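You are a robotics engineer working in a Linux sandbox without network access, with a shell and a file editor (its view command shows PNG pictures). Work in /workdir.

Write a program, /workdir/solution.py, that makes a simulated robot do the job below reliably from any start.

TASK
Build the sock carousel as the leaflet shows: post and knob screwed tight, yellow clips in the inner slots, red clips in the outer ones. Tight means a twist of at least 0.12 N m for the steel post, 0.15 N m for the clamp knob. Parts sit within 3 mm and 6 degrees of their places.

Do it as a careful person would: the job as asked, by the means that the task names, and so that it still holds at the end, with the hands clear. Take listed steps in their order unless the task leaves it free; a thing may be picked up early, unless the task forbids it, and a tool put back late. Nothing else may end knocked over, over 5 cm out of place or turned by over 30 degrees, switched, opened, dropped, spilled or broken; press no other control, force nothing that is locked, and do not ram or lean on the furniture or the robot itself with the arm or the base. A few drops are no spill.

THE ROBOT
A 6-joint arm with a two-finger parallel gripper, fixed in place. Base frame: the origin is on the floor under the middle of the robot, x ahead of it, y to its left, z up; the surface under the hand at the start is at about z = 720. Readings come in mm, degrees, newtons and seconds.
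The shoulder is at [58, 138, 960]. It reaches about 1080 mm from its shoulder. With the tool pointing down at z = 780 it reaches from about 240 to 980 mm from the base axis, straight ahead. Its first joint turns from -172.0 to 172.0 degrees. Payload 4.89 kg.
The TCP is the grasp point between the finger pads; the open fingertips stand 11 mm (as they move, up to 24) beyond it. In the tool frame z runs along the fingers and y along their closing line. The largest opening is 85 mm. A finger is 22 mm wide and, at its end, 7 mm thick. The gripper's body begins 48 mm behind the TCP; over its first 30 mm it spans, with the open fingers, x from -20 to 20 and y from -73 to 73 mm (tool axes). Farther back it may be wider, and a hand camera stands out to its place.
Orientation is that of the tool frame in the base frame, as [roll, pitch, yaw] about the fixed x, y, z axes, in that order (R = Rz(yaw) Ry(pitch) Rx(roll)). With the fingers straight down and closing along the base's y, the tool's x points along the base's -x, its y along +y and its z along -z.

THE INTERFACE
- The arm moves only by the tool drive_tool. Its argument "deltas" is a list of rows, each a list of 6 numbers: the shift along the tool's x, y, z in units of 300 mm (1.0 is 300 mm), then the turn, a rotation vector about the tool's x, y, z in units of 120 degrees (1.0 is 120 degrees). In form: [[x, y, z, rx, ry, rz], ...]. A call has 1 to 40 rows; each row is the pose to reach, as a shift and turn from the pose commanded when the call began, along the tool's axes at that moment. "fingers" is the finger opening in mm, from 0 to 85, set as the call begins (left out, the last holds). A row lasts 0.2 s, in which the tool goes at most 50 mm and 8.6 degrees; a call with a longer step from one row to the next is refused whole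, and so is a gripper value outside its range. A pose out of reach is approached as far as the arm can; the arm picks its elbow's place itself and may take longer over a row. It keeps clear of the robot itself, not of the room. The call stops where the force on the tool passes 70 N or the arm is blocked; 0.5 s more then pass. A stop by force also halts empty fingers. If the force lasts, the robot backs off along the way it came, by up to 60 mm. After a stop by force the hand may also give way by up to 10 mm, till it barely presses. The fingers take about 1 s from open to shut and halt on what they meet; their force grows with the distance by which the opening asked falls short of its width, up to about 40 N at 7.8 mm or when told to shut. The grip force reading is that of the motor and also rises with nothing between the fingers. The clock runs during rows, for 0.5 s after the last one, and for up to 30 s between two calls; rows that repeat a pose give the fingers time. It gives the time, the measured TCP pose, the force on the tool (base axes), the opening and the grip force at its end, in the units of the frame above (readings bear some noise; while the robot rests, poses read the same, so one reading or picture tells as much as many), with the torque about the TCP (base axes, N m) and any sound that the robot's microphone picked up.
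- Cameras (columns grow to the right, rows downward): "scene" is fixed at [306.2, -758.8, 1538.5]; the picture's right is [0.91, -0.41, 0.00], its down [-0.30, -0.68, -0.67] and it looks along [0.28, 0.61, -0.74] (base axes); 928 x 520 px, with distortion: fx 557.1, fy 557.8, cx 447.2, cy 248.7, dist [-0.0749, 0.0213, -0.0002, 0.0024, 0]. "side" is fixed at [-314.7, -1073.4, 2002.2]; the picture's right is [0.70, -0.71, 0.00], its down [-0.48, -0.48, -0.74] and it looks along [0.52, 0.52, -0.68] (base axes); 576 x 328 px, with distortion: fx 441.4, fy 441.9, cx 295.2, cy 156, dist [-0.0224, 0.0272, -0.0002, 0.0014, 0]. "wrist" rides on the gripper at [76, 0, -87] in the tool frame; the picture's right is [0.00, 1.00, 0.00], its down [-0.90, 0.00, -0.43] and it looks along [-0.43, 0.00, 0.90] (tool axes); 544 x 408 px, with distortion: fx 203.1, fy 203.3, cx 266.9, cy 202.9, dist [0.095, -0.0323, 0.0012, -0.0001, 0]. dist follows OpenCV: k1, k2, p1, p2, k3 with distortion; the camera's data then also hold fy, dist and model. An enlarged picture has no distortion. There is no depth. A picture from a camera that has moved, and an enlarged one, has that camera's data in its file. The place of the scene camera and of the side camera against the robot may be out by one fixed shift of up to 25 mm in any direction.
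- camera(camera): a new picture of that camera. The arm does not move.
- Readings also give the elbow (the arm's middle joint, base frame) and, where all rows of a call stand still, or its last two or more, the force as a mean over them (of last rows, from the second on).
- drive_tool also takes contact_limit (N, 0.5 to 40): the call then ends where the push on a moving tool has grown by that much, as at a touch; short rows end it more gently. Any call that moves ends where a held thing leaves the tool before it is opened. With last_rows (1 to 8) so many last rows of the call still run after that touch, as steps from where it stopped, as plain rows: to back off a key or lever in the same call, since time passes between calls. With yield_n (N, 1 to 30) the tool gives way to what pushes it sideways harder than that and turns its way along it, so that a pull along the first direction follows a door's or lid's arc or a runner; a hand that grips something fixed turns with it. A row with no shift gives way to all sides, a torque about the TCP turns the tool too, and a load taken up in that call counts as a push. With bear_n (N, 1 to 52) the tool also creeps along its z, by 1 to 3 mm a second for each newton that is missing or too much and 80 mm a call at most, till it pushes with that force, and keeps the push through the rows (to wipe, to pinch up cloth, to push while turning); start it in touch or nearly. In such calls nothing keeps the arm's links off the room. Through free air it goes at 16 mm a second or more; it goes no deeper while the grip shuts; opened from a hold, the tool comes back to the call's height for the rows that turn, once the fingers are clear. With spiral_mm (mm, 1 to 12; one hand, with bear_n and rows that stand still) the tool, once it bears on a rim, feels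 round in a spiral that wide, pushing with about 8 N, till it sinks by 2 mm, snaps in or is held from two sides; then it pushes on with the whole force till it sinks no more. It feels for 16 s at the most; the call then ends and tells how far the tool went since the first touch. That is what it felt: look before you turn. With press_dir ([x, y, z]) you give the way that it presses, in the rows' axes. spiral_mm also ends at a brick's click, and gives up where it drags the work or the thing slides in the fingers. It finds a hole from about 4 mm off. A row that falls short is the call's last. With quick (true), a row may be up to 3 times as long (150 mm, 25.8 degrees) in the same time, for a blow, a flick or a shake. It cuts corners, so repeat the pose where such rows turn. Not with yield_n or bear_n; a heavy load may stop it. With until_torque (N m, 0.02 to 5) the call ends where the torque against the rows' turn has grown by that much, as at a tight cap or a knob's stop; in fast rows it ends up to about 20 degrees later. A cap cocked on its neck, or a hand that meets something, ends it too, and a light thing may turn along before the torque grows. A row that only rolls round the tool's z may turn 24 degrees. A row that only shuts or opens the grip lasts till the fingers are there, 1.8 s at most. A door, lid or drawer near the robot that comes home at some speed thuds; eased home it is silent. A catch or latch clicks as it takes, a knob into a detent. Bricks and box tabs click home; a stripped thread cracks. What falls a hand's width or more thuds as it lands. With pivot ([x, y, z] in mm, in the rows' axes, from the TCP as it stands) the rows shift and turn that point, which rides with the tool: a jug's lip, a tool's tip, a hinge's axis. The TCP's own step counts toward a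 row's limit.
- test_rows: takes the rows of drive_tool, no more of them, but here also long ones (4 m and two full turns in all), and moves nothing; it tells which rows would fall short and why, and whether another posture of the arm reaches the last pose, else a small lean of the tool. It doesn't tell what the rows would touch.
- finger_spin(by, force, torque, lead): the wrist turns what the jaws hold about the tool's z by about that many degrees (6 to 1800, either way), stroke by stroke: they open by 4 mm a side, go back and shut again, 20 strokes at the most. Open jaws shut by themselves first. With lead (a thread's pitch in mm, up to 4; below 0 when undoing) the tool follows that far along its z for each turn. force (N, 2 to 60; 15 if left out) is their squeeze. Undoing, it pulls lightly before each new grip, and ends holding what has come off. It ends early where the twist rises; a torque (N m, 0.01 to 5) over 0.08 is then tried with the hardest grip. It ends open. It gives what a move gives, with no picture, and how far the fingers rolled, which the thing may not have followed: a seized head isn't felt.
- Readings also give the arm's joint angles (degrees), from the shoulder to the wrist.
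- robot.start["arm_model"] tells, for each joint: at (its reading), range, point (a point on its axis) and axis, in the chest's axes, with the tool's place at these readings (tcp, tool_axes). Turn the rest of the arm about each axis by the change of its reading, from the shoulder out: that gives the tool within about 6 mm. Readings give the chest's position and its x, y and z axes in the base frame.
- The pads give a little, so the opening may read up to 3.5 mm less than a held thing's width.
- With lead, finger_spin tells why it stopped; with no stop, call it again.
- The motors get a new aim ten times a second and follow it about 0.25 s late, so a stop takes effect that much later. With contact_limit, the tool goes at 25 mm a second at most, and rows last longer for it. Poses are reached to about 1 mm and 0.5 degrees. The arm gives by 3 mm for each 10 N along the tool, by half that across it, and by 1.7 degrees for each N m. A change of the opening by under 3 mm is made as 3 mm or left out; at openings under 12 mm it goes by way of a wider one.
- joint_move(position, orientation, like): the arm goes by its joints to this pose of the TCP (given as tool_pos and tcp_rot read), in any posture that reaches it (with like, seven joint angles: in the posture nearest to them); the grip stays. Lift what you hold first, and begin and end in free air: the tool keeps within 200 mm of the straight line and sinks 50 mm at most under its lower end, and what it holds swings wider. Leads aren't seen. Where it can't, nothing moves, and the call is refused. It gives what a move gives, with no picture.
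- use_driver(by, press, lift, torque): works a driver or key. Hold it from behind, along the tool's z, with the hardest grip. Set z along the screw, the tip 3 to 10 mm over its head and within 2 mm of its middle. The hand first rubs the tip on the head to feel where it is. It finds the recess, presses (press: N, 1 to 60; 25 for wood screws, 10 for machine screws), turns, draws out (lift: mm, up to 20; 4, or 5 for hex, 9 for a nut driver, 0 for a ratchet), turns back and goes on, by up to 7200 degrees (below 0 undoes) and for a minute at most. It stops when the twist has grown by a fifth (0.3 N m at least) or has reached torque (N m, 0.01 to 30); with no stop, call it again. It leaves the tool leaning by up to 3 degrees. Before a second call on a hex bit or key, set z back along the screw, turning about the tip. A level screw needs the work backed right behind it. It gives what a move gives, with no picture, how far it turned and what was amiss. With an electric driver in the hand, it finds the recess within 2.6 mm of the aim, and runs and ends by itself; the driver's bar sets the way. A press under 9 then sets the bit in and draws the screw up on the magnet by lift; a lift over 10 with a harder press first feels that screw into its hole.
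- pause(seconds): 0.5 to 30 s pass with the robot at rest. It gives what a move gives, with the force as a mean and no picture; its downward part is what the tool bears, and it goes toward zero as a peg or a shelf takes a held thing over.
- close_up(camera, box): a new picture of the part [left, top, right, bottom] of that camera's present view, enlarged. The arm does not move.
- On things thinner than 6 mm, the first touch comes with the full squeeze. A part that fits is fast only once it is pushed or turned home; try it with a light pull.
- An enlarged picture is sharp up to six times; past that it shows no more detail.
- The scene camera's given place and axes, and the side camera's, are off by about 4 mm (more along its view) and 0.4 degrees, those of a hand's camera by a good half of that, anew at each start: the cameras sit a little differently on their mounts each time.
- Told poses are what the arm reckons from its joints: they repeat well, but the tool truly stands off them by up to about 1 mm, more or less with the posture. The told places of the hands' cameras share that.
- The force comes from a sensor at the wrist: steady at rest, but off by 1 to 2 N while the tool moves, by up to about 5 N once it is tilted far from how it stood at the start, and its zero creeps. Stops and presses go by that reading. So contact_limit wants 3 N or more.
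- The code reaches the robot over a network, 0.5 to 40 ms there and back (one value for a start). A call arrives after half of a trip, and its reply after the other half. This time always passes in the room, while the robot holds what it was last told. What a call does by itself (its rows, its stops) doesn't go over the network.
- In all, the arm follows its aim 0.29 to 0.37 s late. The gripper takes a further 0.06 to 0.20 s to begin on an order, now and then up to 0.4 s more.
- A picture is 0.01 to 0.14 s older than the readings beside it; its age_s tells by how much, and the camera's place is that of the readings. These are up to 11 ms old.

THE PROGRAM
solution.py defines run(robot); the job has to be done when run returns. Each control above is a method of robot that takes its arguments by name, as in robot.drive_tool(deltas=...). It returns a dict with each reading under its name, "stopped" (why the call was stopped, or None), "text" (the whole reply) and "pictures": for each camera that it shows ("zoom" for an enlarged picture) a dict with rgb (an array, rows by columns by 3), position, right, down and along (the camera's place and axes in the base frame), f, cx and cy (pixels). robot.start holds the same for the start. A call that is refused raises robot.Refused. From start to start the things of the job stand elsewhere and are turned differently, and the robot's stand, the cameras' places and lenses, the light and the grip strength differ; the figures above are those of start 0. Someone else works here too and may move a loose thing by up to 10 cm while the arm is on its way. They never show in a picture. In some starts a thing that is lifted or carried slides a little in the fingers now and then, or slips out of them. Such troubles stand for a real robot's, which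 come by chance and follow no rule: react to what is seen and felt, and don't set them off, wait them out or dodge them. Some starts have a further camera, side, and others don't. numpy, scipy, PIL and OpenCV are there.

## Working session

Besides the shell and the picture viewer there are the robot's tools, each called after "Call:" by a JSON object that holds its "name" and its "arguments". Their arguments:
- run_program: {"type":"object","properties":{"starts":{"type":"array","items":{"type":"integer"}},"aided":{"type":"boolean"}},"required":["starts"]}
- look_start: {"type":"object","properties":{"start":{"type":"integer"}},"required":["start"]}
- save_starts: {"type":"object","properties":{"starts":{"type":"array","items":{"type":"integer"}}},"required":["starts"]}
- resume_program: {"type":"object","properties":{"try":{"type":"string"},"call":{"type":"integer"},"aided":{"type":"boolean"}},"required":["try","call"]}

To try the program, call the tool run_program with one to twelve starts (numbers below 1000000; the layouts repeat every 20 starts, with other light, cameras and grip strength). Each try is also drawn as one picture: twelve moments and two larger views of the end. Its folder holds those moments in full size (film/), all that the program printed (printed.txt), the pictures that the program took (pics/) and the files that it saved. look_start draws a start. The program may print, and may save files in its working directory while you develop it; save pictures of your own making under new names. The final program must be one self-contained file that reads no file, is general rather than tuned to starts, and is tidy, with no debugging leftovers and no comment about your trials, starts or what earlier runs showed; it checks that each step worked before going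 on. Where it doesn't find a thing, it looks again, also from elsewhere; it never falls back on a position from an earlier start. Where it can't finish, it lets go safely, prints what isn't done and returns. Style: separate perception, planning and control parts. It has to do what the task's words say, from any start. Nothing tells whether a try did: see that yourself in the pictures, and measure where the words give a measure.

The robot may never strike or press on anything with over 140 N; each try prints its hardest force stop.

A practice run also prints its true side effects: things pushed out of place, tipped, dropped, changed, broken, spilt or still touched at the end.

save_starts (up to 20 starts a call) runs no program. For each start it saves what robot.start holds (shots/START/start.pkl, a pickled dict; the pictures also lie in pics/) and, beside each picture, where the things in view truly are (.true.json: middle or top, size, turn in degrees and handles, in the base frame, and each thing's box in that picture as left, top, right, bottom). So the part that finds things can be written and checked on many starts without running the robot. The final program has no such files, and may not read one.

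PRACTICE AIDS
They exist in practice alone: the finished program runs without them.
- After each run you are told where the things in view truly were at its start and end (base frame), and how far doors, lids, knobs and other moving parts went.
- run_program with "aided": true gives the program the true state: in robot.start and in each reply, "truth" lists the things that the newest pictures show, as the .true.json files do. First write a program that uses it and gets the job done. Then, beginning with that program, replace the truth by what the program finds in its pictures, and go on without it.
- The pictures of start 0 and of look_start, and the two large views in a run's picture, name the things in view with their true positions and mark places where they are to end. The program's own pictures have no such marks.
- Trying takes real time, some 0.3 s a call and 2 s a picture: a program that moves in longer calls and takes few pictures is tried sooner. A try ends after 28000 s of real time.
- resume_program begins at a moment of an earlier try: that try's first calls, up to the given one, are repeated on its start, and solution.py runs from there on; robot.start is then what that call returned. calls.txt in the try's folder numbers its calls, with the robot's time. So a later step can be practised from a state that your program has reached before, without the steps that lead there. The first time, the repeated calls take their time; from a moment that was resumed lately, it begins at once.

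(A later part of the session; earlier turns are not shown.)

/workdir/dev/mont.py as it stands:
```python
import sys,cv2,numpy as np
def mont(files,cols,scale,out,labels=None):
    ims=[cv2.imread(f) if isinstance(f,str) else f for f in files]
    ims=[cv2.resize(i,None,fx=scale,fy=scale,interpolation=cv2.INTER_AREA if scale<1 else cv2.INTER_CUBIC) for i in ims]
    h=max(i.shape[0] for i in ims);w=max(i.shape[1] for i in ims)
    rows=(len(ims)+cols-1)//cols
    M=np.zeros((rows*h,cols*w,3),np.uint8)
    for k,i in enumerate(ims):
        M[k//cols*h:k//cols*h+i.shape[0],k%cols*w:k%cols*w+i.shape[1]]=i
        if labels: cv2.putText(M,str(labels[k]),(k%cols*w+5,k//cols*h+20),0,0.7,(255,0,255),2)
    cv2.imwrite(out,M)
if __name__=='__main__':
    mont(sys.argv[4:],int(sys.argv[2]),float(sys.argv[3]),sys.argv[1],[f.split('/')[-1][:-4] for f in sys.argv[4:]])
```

```bash
cd /workdir && cat src/f_scout* && cat dev/harness.py dev/ed.py dev/lg.sh dev/lib.py; cat /tmp/t3.py
```

```text
# ======================================================================================
# Looking: where the hand camera goes, and what is made of its pictures
# ======================================================================================
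class Scout:
    """Keeps the world's picture of the table up to date."""
    ROUND = [(570, 0, (28, -8, -44)), (695, -8, (-58, -34, -10, 14, 38)), (830, -20, (26, 2, -22, -46))]
    OTHER_ROUND = [(790, -20, (-58, -34, -10, 14, 38)), (520, 0, (46, 10, -26, -62))]

    def __init__(self, mover):
        self.mover, self.hand, self.world = mover, mover.hand, mover.world
        self.lens = self.hand.lens

    def tour(self, arcs):
        """Wide pictures from above: each arc is a radius, a lean and the bearings of its stops."""
        views = []
        for radius, lean, turn in ((radius, lean, turn) for radius, lean, turns in arcs for turn in turns):
            tool = Pose(radius * heading(turn) + (self.world.level + 370) * Z, pointing_down(turn) @ rotation(lean * Y))
            if self.world.obstacles().clearance(tool, 85, self.mover.load) > ROOM:
                self.mover.travel(tool, 85)
                views.append(self.mover.view())
        return views

    def first_survey(self):
        views = self.tour(self.ROUND)
        self.lens.balance(views)
        self.take_stock(views, usual=True)
        self.calibrate()
        self.world.things = [thing for thing in self.world.things if thing.shape not in PARTS]
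        if not self.take_stock(views, usual=True):
            self.survey(views)
        if not self.world.all(FOOT):
            raise Trouble("the foot is not in view")

    def survey(self, views=None):
        """Looks the whole table over; if something is missing, the arms too, and the table from elsewhere."""
        views = views or self.tour(self.ROUND)
        if not self.take_stock(views) and not self.search_crown():
            self.take_stock(views + self.tour(self.OTHER_ROUND))

    def missing(self, shape, things):
        """How many of a kind are neither among some things nor in the hand."""
        return PARTS[shape] - sum(thing.shape is shape for thing in things + [self.mover.held] if thing)

    def view_crown(self, turn):
        """A picture of all the arms from above, with the hand turned by about an angle either way."""
        middle = self.world.all(FOOT)[0].pose(COVER_SEAT * Z)
        self.look_at(middle, 310, bearing(-self.hand.tool.R[:, 0]) + turn * np.array([1, -1, 0.6, -0.6, 0]))
        return self.mover.view(middle + np.insert(circle(CAROUSEL_RADIUS, 8), 2, 0, axis=1), 0)

    def search_crown(self):
        """Looks for small parts that have come to lie on the arms; tells whether nothing is missing now."""
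        world = self.world
        lost = [shape for shape in (KNOB, *CLIP_SLOTS) if self.missing(shape, world.things) > 0]
        if lost and world.all(ARM, fitted=True):
            middle = world.all(FOOT)[0].pose(COVER_SEAT * Z)
            plan = Plan([self.view_crown(turn) for turn in (0, 110)], middle[2], middle, CAROUSEL_RADIUS + 40)
            for shape in lost:
                rests = [Pose() if rest is IN_RACK else rest for rest in shape.rests]
                known = [thing for thing in world.all(shape) if thing.middle[2] > world.level + HUB_SEAT]
                seen = detect(plan, shape, rests, True, self.missing(shape, world.things), known, 0.6, world.doubted)
                world.things += [Thing(shape, fit.pose) for fit in seen]
        return all(self.missing(shape, world.things) < 1 for shape in PARTS)

    def take_stock(self, views, usual=False):
        """Finds everything anew, in its usual attitude or in any; tells whether nothing is missing."""
        world, plan = self.world, Plan(views, self.world.level, (760, -100), 760)
        world.table = plan.table() if world.table is None else world.table
        if world.table is None:
            raise Trouble("the table is not in view")
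        allowed = plan.within(world.table, 8) & (np.linalg.norm(plan.grid - world.reach.base[:2], axis=2) < 1170)
        leaflet = plan.leaflet(world.table)
        leaflets = world.all(LEAFLET) if leaflet is None else [Thing(LEAFLET, leaflet)]
        for thing in leaflets:
            allowed &= ~plan.covered([Thing(LEAFLET_SHADE, thing.pose)])
        complete = self.find_carousel(plan, allowed)
        found = world.carousel() + leaflets
        for shape, count in FIXTURES.items():
            seen = detect(plan, shape, shape.rests, allowed, count, found, 0.15, former=world.all(shape))
            found += [Thing(shape, thing.pose) for thing in (seen if len(seen) == count else world.all(shape) or seen)]
        found += [thing for thing in world.loose() if self.is_still_there(thing, views)]
        for shape in PARTS:
            count = self.missing(shape, found)
            rests = shape.rests[:1 + (shape is ARM)] if usual else shape.rests
            seen = ([] if count < 1 else detect_post(plan, allowed, found, world.doubted, not usual) if shape is POST
                    else detect(plan, shape, rests, allowed, count, found, 0.55, world.doubted))
            found += [Thing(shape, thing.pose) for thing in seen]
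            complete &= len(seen) >= count
        world.things = found
        return complete

    def is_still_there(self, thing, views):
        """Measures a loose thing again; what no view shows is taken to be where it was."""
        fit = fit_loose(thing, views_of(views, thing.look, thing.pose))
        if fit.support > 0.55:
            thing.pose = fit.pose
        return fit.support > 0.55 or fit.seen < 30

    def find_carousel(self, plan, allowed):
        """Finds the foot, moves what is built on it along, and leaves that out of the plan."""
        world = self.world
        seen = detect(plan, FOOT, FOOT.rests, allowed, 1, least=0.3)
        if seen and not world.all(FOOT):
            world.things.append(Thing(FOOT, upright(seen[0].pose.p)))
            world.things[-1].fitted = True
        elif seen:
            self.follow_foot(seen[0], 3.0)
            self.find_turn(plan.views)
        for view, thing in itertools.product(plan.views, world.carousel()[1:]):
            view.screen_off(thing.shape, thing.pose)
        plan.maps.clear()
        return bool(seen)

    def follow_foot(self, fit, tolerance):
        """Shifts the carousel to where the foot is seen, if that is farther off than the tolerance."""
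        shift = (fit.pose.p - self.world.all(FOOT)[0].pose.p) * (1, 1, 0)
        if np.linalg.norm(shift) > tolerance:
            self.world.move_carousel(Pose(shift))

    def find_turn(self, views):
        """Finds how the hub and what it carries are turned on the post; tells whether that went well."""
        hubs, arms = self.world.all(HUB, fitted=True), self.world.all(ARM, fitted=True)
        if not hubs:
            return True
        hub = hubs[0].pose
        shape = Shape("arms", "white", [(hub.inv() @ arm.pose)(solid) for arm in arms for solid in ARM.solids[:6]]
                      ) if arms else HUB
        best = None
        for turn in sorted(np.arange(-180, 180, 9) if 0 < len(arms) < 5 else np.arange(-36, 36, 9), key=abs):
            guess = hub.turned(turn * Z)
            fit = Fit(shape, guess, views_of(views, shape, guess), (2, 2, 1, 0.5, 0.5, 8), upright(hub.p), reach=12)
            best = fit if best is None or fit.support > best.support else best
            if best.support > 0.75:
                break
        if best.support > 0.4:
            turn = Pose().turned(wrap(best.pose.yaw - hub.yaw) * Z, about=hub.p)
            self.world.move_carousel(turn)
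        return best.support > 0.4

    def find_carousel_again(self):
        """Measures the carousel from above, after it has been moved or turned."""
        foot = self.world.all(FOOT)[0]
        self.look_at(foot.pose(100 * Z), 330)
        self.sight_foot(self.mover.view(foot.pose(FOOT.corners), 20), 0.0)
        if self.world.all(HUB, fitted=True) and not self.find_turn([self.mover.view()]):
            raise Trouble("the arms are not seen")

    def look_at(self, point, distance, yaws=None):
        tool = self.world.viewpoint(point, distance, self.hand.tool, self.hand.gap, yaws, load=self.mover.load)
        if tool is None:
            raise Trouble("there is no place to look from")
        self.mover.travel(tool)

    def calibrate(self):
        """Learns how the camera sits on the hand, from views of the hub from several sides."""
        for hub in self.world.all(HUB):
            outward, views = bearing(hub.middle), []
            for yaw, lean in ((0, -22), (0, 20), (85, 0), (-95, 0)):
                tool = self.world.viewpoint(hub.middle, 175, self.hand.tool, 85, [outward + yaw], (lean, lean - 15))
                if tool is not None:
                    self.mover.travel(tool)
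                    views.append(self.hand.view(hub.pose(HUB.corners), 20))
            if len(views) > 2:
                guess = hub.pose.shifted((self.world.level - hub.cloud[:, 2].min()) * Z)
                fit = Fit(HUB, guess, views, (8, 8, 2.5, 0.2, 0.2, 8), reach=6, calibrate=True)
                if min(edges.matched.mean() if len(edges.offset) else 0 for edges in fit.found) > 0.6:
                    self.lens.correction = self.lens.correction @ fit.mount
                    self.world.level += (fit.middle - guess(HUB.centre))[2]
                    return

    def view_loose(self, thing):
        view = self.mover.view(thing.marks, 10 + 0.2 * thing.look.radius)
        view.blockers = self.world.blockers(thing, view.told.p)
        return view

    def sight(self, thing, must_see=True):
        """Measures a loose thing from where the hand is, and from the side too if its attitude is in doubt."""
        here, views = self.hand.tool, [self.view_loose(thing)]
        fit = fit_loose(thing, views)
        if (fit.support < 0.8 or thing.shape in (ARM, KNOB)) and (aside := self.world.side_step(here, self.hand.gap)):
            self.hand.move(aside)
            fit = fit_anyhow(fit, [self.view_loose(thing)] + views, self.world.ground_under(thing))
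            self.hand.move(here)
        if fit.support > 0.55 and fit.seen > 40:
            thing.pose = fit.pose
        elif must_see or fit.seen > 100:
            self.world.things.remove(thing)
            self.world.doubted.append(thing)
            raise Trouble(f"the {thing.shape.name} is not where it was")

    def sight_all(self, things):
        """Takes a close look at those of some loose things that are not under the carousel."""
        for thing in things:
            if not self.world.obstacles(thing).overhang(thing.cloud):
                self.look_at(thing.marks.mean(0), 220)
                self.sight(thing, must_see=False)

    def sight_in_hand(self, view=None, floor=-np.inf):
        """Measures how the thing in hand lies between the fingers, but for what is below the floor."""
        mover, view = self.mover, view or self.mover.view_held()
        fit = fit_held(mover.held.shape, mover.held_pose, view, floor)
        is_seen = fit.support > 0.5 and fit.seen > 20
        if is_seen:
            mover.in_hand = view.tool.inv() @ fit.pose
        view.screen_off(mover.held.shape, mover.held_pose)
        return is_seen

    def sight_joint(self, bearer, marks):
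        """Measures the part in hand and the one it goes onto in one picture."""
        held = self.mover.held.shape
        view = self.hand.view(np.vstack([self.mover.held_pose(held.corners), marks]), 8)
        if not self.sight_in_hand(view):
            raise Trouble(f"the {held.name} is not seen in the fingers")
        slack = {HUB: (1, 1, 0.5, 1, 1, 5), ARM: (1.5, 1.5, 0.7, 0.5, 0.5, 2)}.get(bearer.shape, (3, 3, 0.5, 0.2, 0.2, 0))
        fit = self.sight_fitted(view, bearer, slack, 0.65 if bearer.shape is HUB else 0.35)
        if fit is None or bearer.shape is HUB and abs(wrap(fit.pose.yaw - bearer.pose.yaw)) > 20:
            raise Trouble(f"the {bearer.shape.name} is not where it was")
        self.world.settle(bearer, fit.pose)

    def screen_carousel(self, view, thing):
        """Leaves out of a view whatever of the carousel stands higher than a thing."""
        for other in self.world.carousel():
            if other.top > thing.top + 5:
                view.screen_off(other.shape, other.pose, thing.top)

    def sight_foot(self, view, tolerance=1.5):
        foot = self.world.all(FOOT)[0]
        self.screen_carousel(view, foot)
        fit = Fit(FOOT, foot.pose, [view], (6, 6, 0.7, 0.2, 0.2, 0), reach=8)
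        if fit.support < 0.35 or fit.seen < 40:
            raise Trouble("the foot is not where it was")
        self.follow_foot(fit, tolerance)

    def sight_crest(self):
        """Measures the carousel by its uppermost screwed part."""
        crest = self.world.crest()
        fit = self.sight_fitted(self.mover.view(crest.marks, 16), crest, (4, 4, 0.7, 0.2, 0.2, 5 * bool(crest.shape.period)))
        if fit is None:
            raise Trouble(f"the {crest.shape.name} is not where it was")
        self.world.move_carousel(Pose((fit.middle - crest.pose(fit.shape.centre)) * (1, 1, 0)))

    def sight_fitted(self, view, thing, slack, least=0.35):
        """Measures a part of the carousel."""
        shape, floor = thing.shape, -np.inf
        if shape is POST:
            covered = self.world.all(HUB, fitted=True)
            shape, floor = POST_TOP, covered[0].pose.p[2] + 34 if covered else floor
        elif shape is ARM or shape in CLIP_SLOTS:
            floor = thing.pose.p[2] - (11 if shape is ARM else 0.5)
        self.screen_carousel(view, thing)
        measure = functools.partial(Fit, shape, views=[view], anchor=upright(thing.pose.p, thing.pose.yaw), floor=floor,
                                    rim_trust=5 if shape is HUB else 1)
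        fit = measure(thing.pose, slack=slack, reach=4)
        if fit.support < least + 0.2:
            turns = np.arange(-2, 3) * shape.period / 5 if shape in (HUB, KNOB) else [0]
            fit = best_fit([fit] + [measure(thing.pose.turned(turn * Z), slack=np.multiply(slack, 2), reach=10)
                                    for turn in turns])
        return fit if fit.support > least and fit.seen > 12 else None

    def sits(self, thing, view):
        """The fit of a part that is seen in its place on the carousel, or None; an arm may droop from its peg."""
        view.screen, is_arm = None, thing.shape is ARM
        fit = self.sight_fitted(view, thing, (2, 2, 2, 2, 2 + 2 * is_arm, 3 * bool(thing.shape.period)))
        point = thing.look.centre * (not is_arm)
        return fit if fit is not None and np.linalg.norm(fit.pose(point) - thing.pose(point)) < 5.5 else None

    def confirm(self, thing):
        """Looks at a part on the carousel, from elsewhere too if need be; gives its fit or None."""
        for turn in (None, 70, -140):
            if turn is not None:
                yaws = bearing(-self.hand.tool.R[:, 0]) + turn + np.array([0, 40, -40, 180, 140, -140])
                self.look_at(thing.marks.mean(0), 170, yaws)
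            if (fit := self.sits(thing, self.hand.view(thing.marks))) is not None:
                return fit
        return None

    def inspect(self):
        """Looks the finished carousel over from above; gives the clips that are not in their places."""
        doubtful = [thing for thing in self.world.carousel() if thing.shape in CLIP_SLOTS]
        for turn in (0, 110):
            if doubtful:
                view = self.view_crown(turn)
                doubtful = [thing for thing in doubtful if self.sits(thing, view) is None]
        return [thing for thing in doubtful if self.confirm(thing) is None]


# ---- dev harness (not in the final build)
import pickle, time, os, sys, builtins
np.set_printoptions(precision=2, suppress=True, linewidth=220)
SHAPES = {k: v for k, v in list(globals().items()) if isinstance(v, Shape)}
class Counting:
    def __init__(s, robot, n=0): s._r = robot; s.start = robot.start; s.Refused = robot.Refused; s.n = n; s.t = robot.start.get('time_s', 0); s.last = robot.start
    def __getattr__(s, k):
        f = getattr(s._r, k)
        def call(**kw):
            s.n += 1; r = f(**kw)
            if 'time_s' in r: s.t = r['time_s']; s.last = r
            if r.get('stopped'): print('   stop:', r['stopped'][:22] if 'as was asked' in r['stopped'] or 'amount asked' in r['stopped'] else r['stopped'][:200])
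            for line in r.get('text', '').split('\n'):
                if any(w in line.lower() for w in ('sound', 'heard', 'thud', 'click', 'crack', 'microph')): print('SOUND', line[:120])
            return r
        return call
ROB = None
def print(*a, **k):
    with open('log.txt', 'a') as f: builtins.print('[%d %.0fs]' % (ROB.n, ROB.t), *a, **k, file=f)
    if str(a[0])[:4] in ('Tryi', 'Not ', 'The ', 'SOUN', 'CHAO'): builtins.print('[%d]' % ROB.n, *a, flush=True)
def fp(p): return '%s yaw %.1f tilt %.1f' % (p.p.round(1), p.yaw, p.tilt)
_fit = Fit.__init__; FITS = []; COUNT = [0]
def _fit_init(self, shape, guess, *a, **k):
    _fit(self, shape, guess, *a, **k); self.guess = guess; COUNT[0] += 1
Fit.__init__ = _fit_init
def overlay(name, fits):
    v = fits[-1].views[-1]; im = np.clip(v.smooth, 0, 255).astype(np.uint8)[:, :, ::-1].copy()
    for f in fits:
        if f.views[-1] is v:
            e = f.found[-1]
            for p, m in zip(e.pixels, e.matched): cv2.circle(im, tuple(np.round(p * 16).astype(int)), 14, (255, 0, 0) if m else (255, 0, 255), -1, shift=4)
    cv2.imwrite('o%04d_%s.jpg' % (ROB.n, name), im)
def note(x, name, before, tries):
    d = before.inv() @ x.pose; c = x.shape.centre
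    print('  ', name, x.shape.name, 'sup %.2f n%d' % (x.support, x.seen), 'shift', (x.pose(c) - before(c)).round(1), 'turn', (before.R @ rotation_vector(d.R)).round(1), 'tries', tries)
    FITS[:] = [y for y in FITS if y.views[-1] is x.views[-1]] + [x]
    overlay(name, FITS) if len(FITS) == 1 else overlay(FITS[0].label, FITS)
    x.label = name
QUIET = [0]
_held = fit_held
def fit_held(shape, guess, view, floor):
    COUNT[0] = 0; x = _held(shape, guess, view, floor); note(x, 'held', guess, COUNT[0]); return x
_loose = fit_loose
_anyhow = fit_anyhow
def fit_anyhow(first, views, level):
    COUNT[0] = 0; x = _anyhow(first, views, level); FITS.clear(); note(x, 'anyhow', first.pose, COUNT[0]); overlay('anyside', [Fit(x.shape, x.pose, views[:1], (.1,) * 6, reach=1, floor=x.floor)]); return x
def fit_loose(thing, views):
    COUNT[0] = 0; x = _loose(thing, views)
    if not QUIET[0]: note(x, 'loose', thing.pose, COUNT[0])
    elif x.support < 0.6: print('   again', thing.shape.name, fp(thing.pose), 'sup %.2f n%d' % (x.support, x.seen))
    return x
_fitted = Scout.sight_fitted
def sight_fitted(self, view, thing, slack, least=0.35):
    COUNT[0] = 0; x = _fitted(self, view, thing, slack, least); note(x or _fitted(self, view, thing, slack, -1) or Fit(thing.look, thing.pose, [view], slack), 'fitted' if x else 'UNSEEN', thing.pose, COUNT[0]); return x
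Scout.sight_fitted = sight_fitted
_turn = Scout.find_turn
def find_turn(self, views):
    h = self.world.all(HUB, fitted=True); y = h[0].pose.yaw if h else 0; r = _turn(self, views)
    if h: print('   find_turn', r, round(wrap(h[0].pose.yaw - y), 1))
    return r
Scout.find_turn = find_turn
_wait = World.waiting_pose
def wait(self, tool, aside, *a):
    r = _wait(self, tool, aside, *a)
    if r is None: print('   WAIT none, lean %.0f' % (180 - tool.tilt)); return r
    d = r.p - tool.p
    if abs(np.linalg.norm(d) - aside) > 1: print('   WAIT shifted', d, 'lean %.0f' % (180 - r.tilt))
    return r
World.waiting_pose = wait
_roll = Hand.roll
def roll(self, angle, *a, **k):
    R = self.tool.R; r = _roll(self, angle, *a, **k)
    if 'until_torque' in k and angle > 5: print('   roll asked %.0f' % angle, 'off by %.1f' % wrap(rotation_vector(R.T @ self.tool.R)[2] - angle), 'ran' if r else 'MET after %.1f' % (rotation_vector(R.T @ self.tool.R)[2] % 360), 'T', self.torque, 'F', self.force)
    return r
Hand.roll = roll
_tighten = Job.tighten
def tighten(self, o):
    n = ROB.n; r = _tighten(self, o); print('   TIGHTEN %.2f' % r, 'calls', ROB.n - n); return r
Job.tighten = tighten
_take = Mover.take
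def take(self, *a):
    _take(self, *a)
    if self.held.shape is POST: print('   GRIPFORCE', ROB.last['finger_force'])
Mover.take = take
_carry = Job.carry
def carry(self, route, site, over):
    print('   CARRY', self.world.all(FOOT)[0].pose.p, '->', site, 'over', round(over), self.world.handle().shape.name); _carry(self, route, site, over); print('   carried to', self.world.all(FOOT)[0].pose.p)
Job.carry = carry
_route = World.route
def route(self, thing, goals, rise, *a):
    t = time.process_time(); r = _route(self, thing, goals, rise, *a)
    if r is None: print('   route', thing.shape.name, fp(thing.pose), None, '%.1fs' % (time.process_time() - t))
    else:
        a, b = thing.pose @ r.grip.tool, r.goal @ r.grip.tool
        print('   route', thing.shape.name, fp(thing.pose), 'cost %.1f' % r.cost, 'at', r.grip.tool.p.round(), 'lean %.0f/%.0f j6 %.0f/%.0f' % (180 - a.tilt, 180 - b.tilt, self.reach.roll(a), self.reach.roll(b)), 'open', r.opening, '' if r.final else 'VIA ' + fp(r.goal), '%.1fs' % (time.process_time() - t))
    return r
World.route = route
_move = Hand.move
def move(self, *goals, **k):
    r = _move(self, *goals, **k)
    if 'contact_limit' in k or os.environ.get('ALLMOVES'): print('   move err', self.tool.p - goals[-1].p, 'F', self.force, 'gap', self.gap)
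    return r
Hand.move = move
_feel = Hand.feel_in
def feel(self, *a):
    p = self.tool.p; _feel(self, *a); print('   SPIRAL', self.tool.p - p, self.force, ROB.last['text'][:200].replace('\n', ' '))
Hand.feel_in = feel
_stock = Scout.take_stock
def stock(self, *a, **k):
    t = time.process_time(); old = list(self.world.things); QUIET[0] = 1; r = _stock(self, *a, **k); QUIET[0] = 0
    print('   stock', r, dict(collections.Counter(t.shape.name for t in self.world.loose())), '%.1fs' % (time.process_time() - t), 'level %.1f' % self.world.level)
    if any(t.shape in PARTS for t in old):
        for x in self.world.loose():
            if x not in old: print('     new', x.shape.name, fp(x.pose))
    return r
Scout.take_stock = stock
class Pk(pickle.Pickler):
    def persistent_id(s, o):
        if isinstance(o, Shape): return next(k for k, v in SHAPES.items() if v is o)
        if o is ROB: return 'ROB'
        if isinstance(o, type) and o.__name__ in globals() and globals()[o.__name__] is o: return 'cls:' + o.__name__
class OldGrip:
    def __new__(c, *a): return Grip(*a)
class Un(pickle.Unpickler):
    def persistent_load(s, k): return ROB if k == 'ROB' else OldGrip if k == 'cls:Grip' else globals()[k[4:]] if k.startswith('cls:') else SHAPES[k]
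JOB = [None]; _box = Hand.view_box
def view_box(self, *a):
    v = _box(self, *a); j = JOB[0]; nm = lambda s: next(k for k, x in SHAPES.items() if x is s); m = j.mover
    with open('snap.pkl', 'ab') as f: pickle.dump((ROB.n, self.tool.p, self.tool.R, self.gap, m.held and (nm(m.held.shape), m.in_hand.p, m.in_hand.R), [(nm(t.shape), t.pose.p, t.pose.R, t.fitted) for t in j.world.things]), f)
    return v
Hand.view_box = view_box
_next = Job.steps_left; SAVED = set(); LAST = [None]
def steps_left(self):
    JOB[0] = self
    if ROB.n not in SAVED:
        SAVED.add(ROB.n); self.hand.camera = {k: (v if k != 'rgb' else np.zeros(v.shape[:2] + (0,))) for k, v in self.hand.camera.items()}
        with open('ck%04d.pkl' % ROB.n, 'wb') as f: Pk(f).dump(self)
    r = _next(self)
    if r and (len(r) != LAST[0]): LAST[0] = len(r); print('STEP', r[0][0])
    if r and STOP and STOP in r[0][0]: return []
    return r
Job.steps_left = steps_left
_travel = Mover.travel; CHAOS = {}; RNG = [None]
def travel(self, goal, opening=None):
    # dev only: drop the thing in hand on purpose, to practise the recovery
    if self.held and CHAOS.get(self.held.shape.name, [0, 0])[0] > 0:
        if RNG[0] is None: RNG[0] = np.random.default_rng(int(abs(self.hand.tool.p[0]) * 1000))
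        c = CHAOS[self.held.shape.name]
        if RNG[0].random() < c[1]:
            c[0] -= 1
            legs = self.world.obstacles().way(self.hand.tool, goal, self.hand.gap, self.load); poses = sum(legs, [])
            k = int(RNG[0].random() * len(poses)) + 1; left = k; part = []
            for leg in legs:
                if left > 0: part.append(leg[:left]); left -= len(leg)
            self.hand.along(part); print('CHAOS drop', self.held.shape.name, 'share %.2f' % (k / len(poses)), 'at', self.held_pose.p.round())
            self.hand.set_fingers(self.grip.width + 6); self.hand.set_fingers(0); self.check_hold()
    return _travel(self, goal, opening)
Mover.travel = travel
_run = run
def run(robot):
    global ROB
    if RESUME:
        ROB = Counting(robot, int(RESUME[-8:-4])); job = Un(open(RESUME, 'rb')).load()
        JOB[0] = job
        if EXPERIMENT: EXPERIMENT(job)
        else: job.work(); job.finish()
    else:
        ROB = Counting(robot); _run(ROB)
def sub(f,a,b,n=1):
    f='/workdir/src/'+[x for x in __import__('os').listdir('/workdir/src') if x.startswith(f)][0] if len(f)==1 else f
    s=open(f).read(); assert s.count(a)>=1,(f,a); open(f,'w').write(s.replace(a,b) if n==0 else s.replace(a,b,n))
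def between(f,a,b,new):
    f='/workdir/src/'+[x for x in __import__('os').listdir('/workdir/src') if x.startswith(f)][0] if len(f)==1 else f
    s=open(f).read(); i=s.index(a); j=s.index(b,i) if b else len(s); open(f,'w').write(s[:i]+new+s[j:])
#!/bin/bash
# lg.sh run lo hi
awk -F'[][ ]' -v lo=$2 -v hi=$3 '$2>=lo && $2<=hi' /workdir/runs/$1*/log.txt | grep -v "stop: stopped in row" | sed -E 's/ +/ /g; s/^\[([0-9]+) [0-9]+s\]/\1/; s/\[ /[/g; s/ \]/]/g; s/ tries 1$//' | cut -c1-${4:-140}
import glob,sys,json,time,pickle
sys.path.insert(0,'/workdir/dev')
exec(''.join(open(f).read() for f in sorted(glob.glob('/workdir/src/*.py'))))
from cam import load
from mont import mont
np.set_printoptions(precision=2,suppress=True,linewidth=200)
def viewf(f,lens,gap=85):
    d=load(f); v=View(d,lens,Pose(),gap)
    # tool pose is not in the picture's data: put the hand far away unless known
    v.tool=Pose(v.told.p+[0,0,500],pointing_down(0)); return v
def draw(view,edges_list,scale=2,crop=True):
    im=cv2.resize(np.clip(view.smooth,0,255).astype(np.uint8)[:,:,::-1],None,fx=scale,fy=scale,interpolation=cv2.INTER_CUBIC)
    P=[]
    for e in edges_list:
        for p,m in zip(e.pixels,e.matched):
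            cv2.circle(im,tuple(np.round(((p+.5)*scale-.5)*16).astype(int)),int(10*scale),(255,0,0) if m else (255,0,255),-1,shift=4)
        P+=list(e.pixels)
    if crop and len(P):
        P=np.array(P);lo=np.maximum(P.min(0)*scale-25,0).astype(int);hi=(P.max(0)*scale+25).astype(int); im=im[lo[1]:hi[1],lo[0]:hi[0]]
    return im
def picfile(run,call):
    d=glob.glob(f'/workdir/runs/{run}*')[0]
    calls=[int(l.split()[0]) for l in open(d+'/calls.txt') if 'close_up' in l]
    fs=sorted(glob.glob(d+'/pics/*zoom.png'),key=lambda f:int(f.split('/')[-1].split('_')[0]))
    return dict(zip(calls[::-1],fs[::-1]))[call]
def viewc(run,call,lens,gap=85):
    v=viewf(picfile(run,call),lens,gap); v.tool=v.told@HAND_CAMERA.inv(); return v
SHAPES={k:v for k,v in list(globals().items()) if isinstance(v,Shape)}
class OldGrip:
    def __new__(c,*a): return Grip(*a)
class Un(pickle.Unpickler):
    def persistent_load(s,k): return None if k=='ROB' else OldGrip if k=='cls:Grip' else globals()[k[4:]] if k.startswith('cls:') else SHAPES[k]
def ck(run,call=None):
    fs=sorted(glob.glob(glob.glob(f'/workdir/runs/{run}*')[0]+'/ck*.pkl'))
    fs=[f for f in fs if call is None or int(f[-8:-4])<=call]
    return Un(open(fs[-1],'rb')).load()
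def snap(run,call):
    """the job as it stood at a picture, and that picture"""
    d=glob.glob(f'/workdir/runs/{run}*')[0]; job=ck(run,call); f=open(d+'/snap.pkl','rb')
    while True:
        n,p,R,gap,held,things=pickle.load(f)
        if n==call: break
    job.hand.tool,job.hand.gap=Pose(p,R),gap; job.world.things=[]
    for k,a,b,fitted in things: t=Thing(SHAPES[k],Pose(a,b)); t.fitted=fitted; job.world.things.append(t)
    job.mover.held=held and Thing(SHAPES[held[0]],Pose()); job.mover.in_hand=held and Pose(*held[1:])
    v=viewf(picfile(run,call),job.hand.lens,gap); v.tool=job.hand.tool
    return job,v
def survey_views(run,lo,hi):
    """job at the first picture in lo..hi and all the pictures in that range"""
    d=glob.glob(f'/workdir/runs/{run}*')[0]
    calls=[int(l.split()[0]) for l in open(d+'/calls.txt') if 'close_up' in l]; calls=[c for c in calls if lo<=c<=hi]
    job=snap(run,calls[0])[0]; views=[]
    for c in calls:
        v=snap(run,c)[1]; v.lens=job.hand.lens; views.append(v)
    return job,views
exec(open('/workdir/dev/lib.py').read())
job=ck('026_start81',344); w=job.world; m=job.mover; ob=w.obstacles(); t=job.hand.tool
print('held',m.held and m.held.shape.name,t.p,'lean',180-t.tilt)
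for dz in range(0,260,20):
    p=t.shifted(dz*Z); print(dz,'%.1f/%.1f'%(ob.clearance(p,26),ob.clearance(p,26,m.load)),w.reach.reaches(p),end=' | ')
print()
job=ck('026_start85',208); w=job.world; th=w.all(COVER,False)[0]; ob=w.obstacles(th); G,dis=grips_of(COVER)
print(th.pose.p,w.reach.base,w.reach.upper+w.reach.fore,[(x.shape.name,x.pose.p.round(),round(x.pose.yaw)) for x in w.all(LEAFLET)])
st=Stance(COVER,[th.pose],ob); tg=Stance(COVER,job.goals(COVER),ob,22)
rows=[]
for n,g in enumerate(G):
    tool=th.pose@g.tool; sp=w.reach.posture(tool.p,tool.R).span
    rows.append((round(float(sp)),round(180-tool.tilt),round(tool.R[2,0],2),st.bound[n,0].round(1),round(ob.clearance(tool,56),1),g.tool.p.round(1).tolist(),st.best(n)[0] if st.bound[n,0]<np.inf else None))
rows.sort(key=lambda r:r[0])
for r in rows[:6]: print(r)
print('with clearance'); 
for r in [r for r in rows if r[4]>0.5][:12]: print(r)
```

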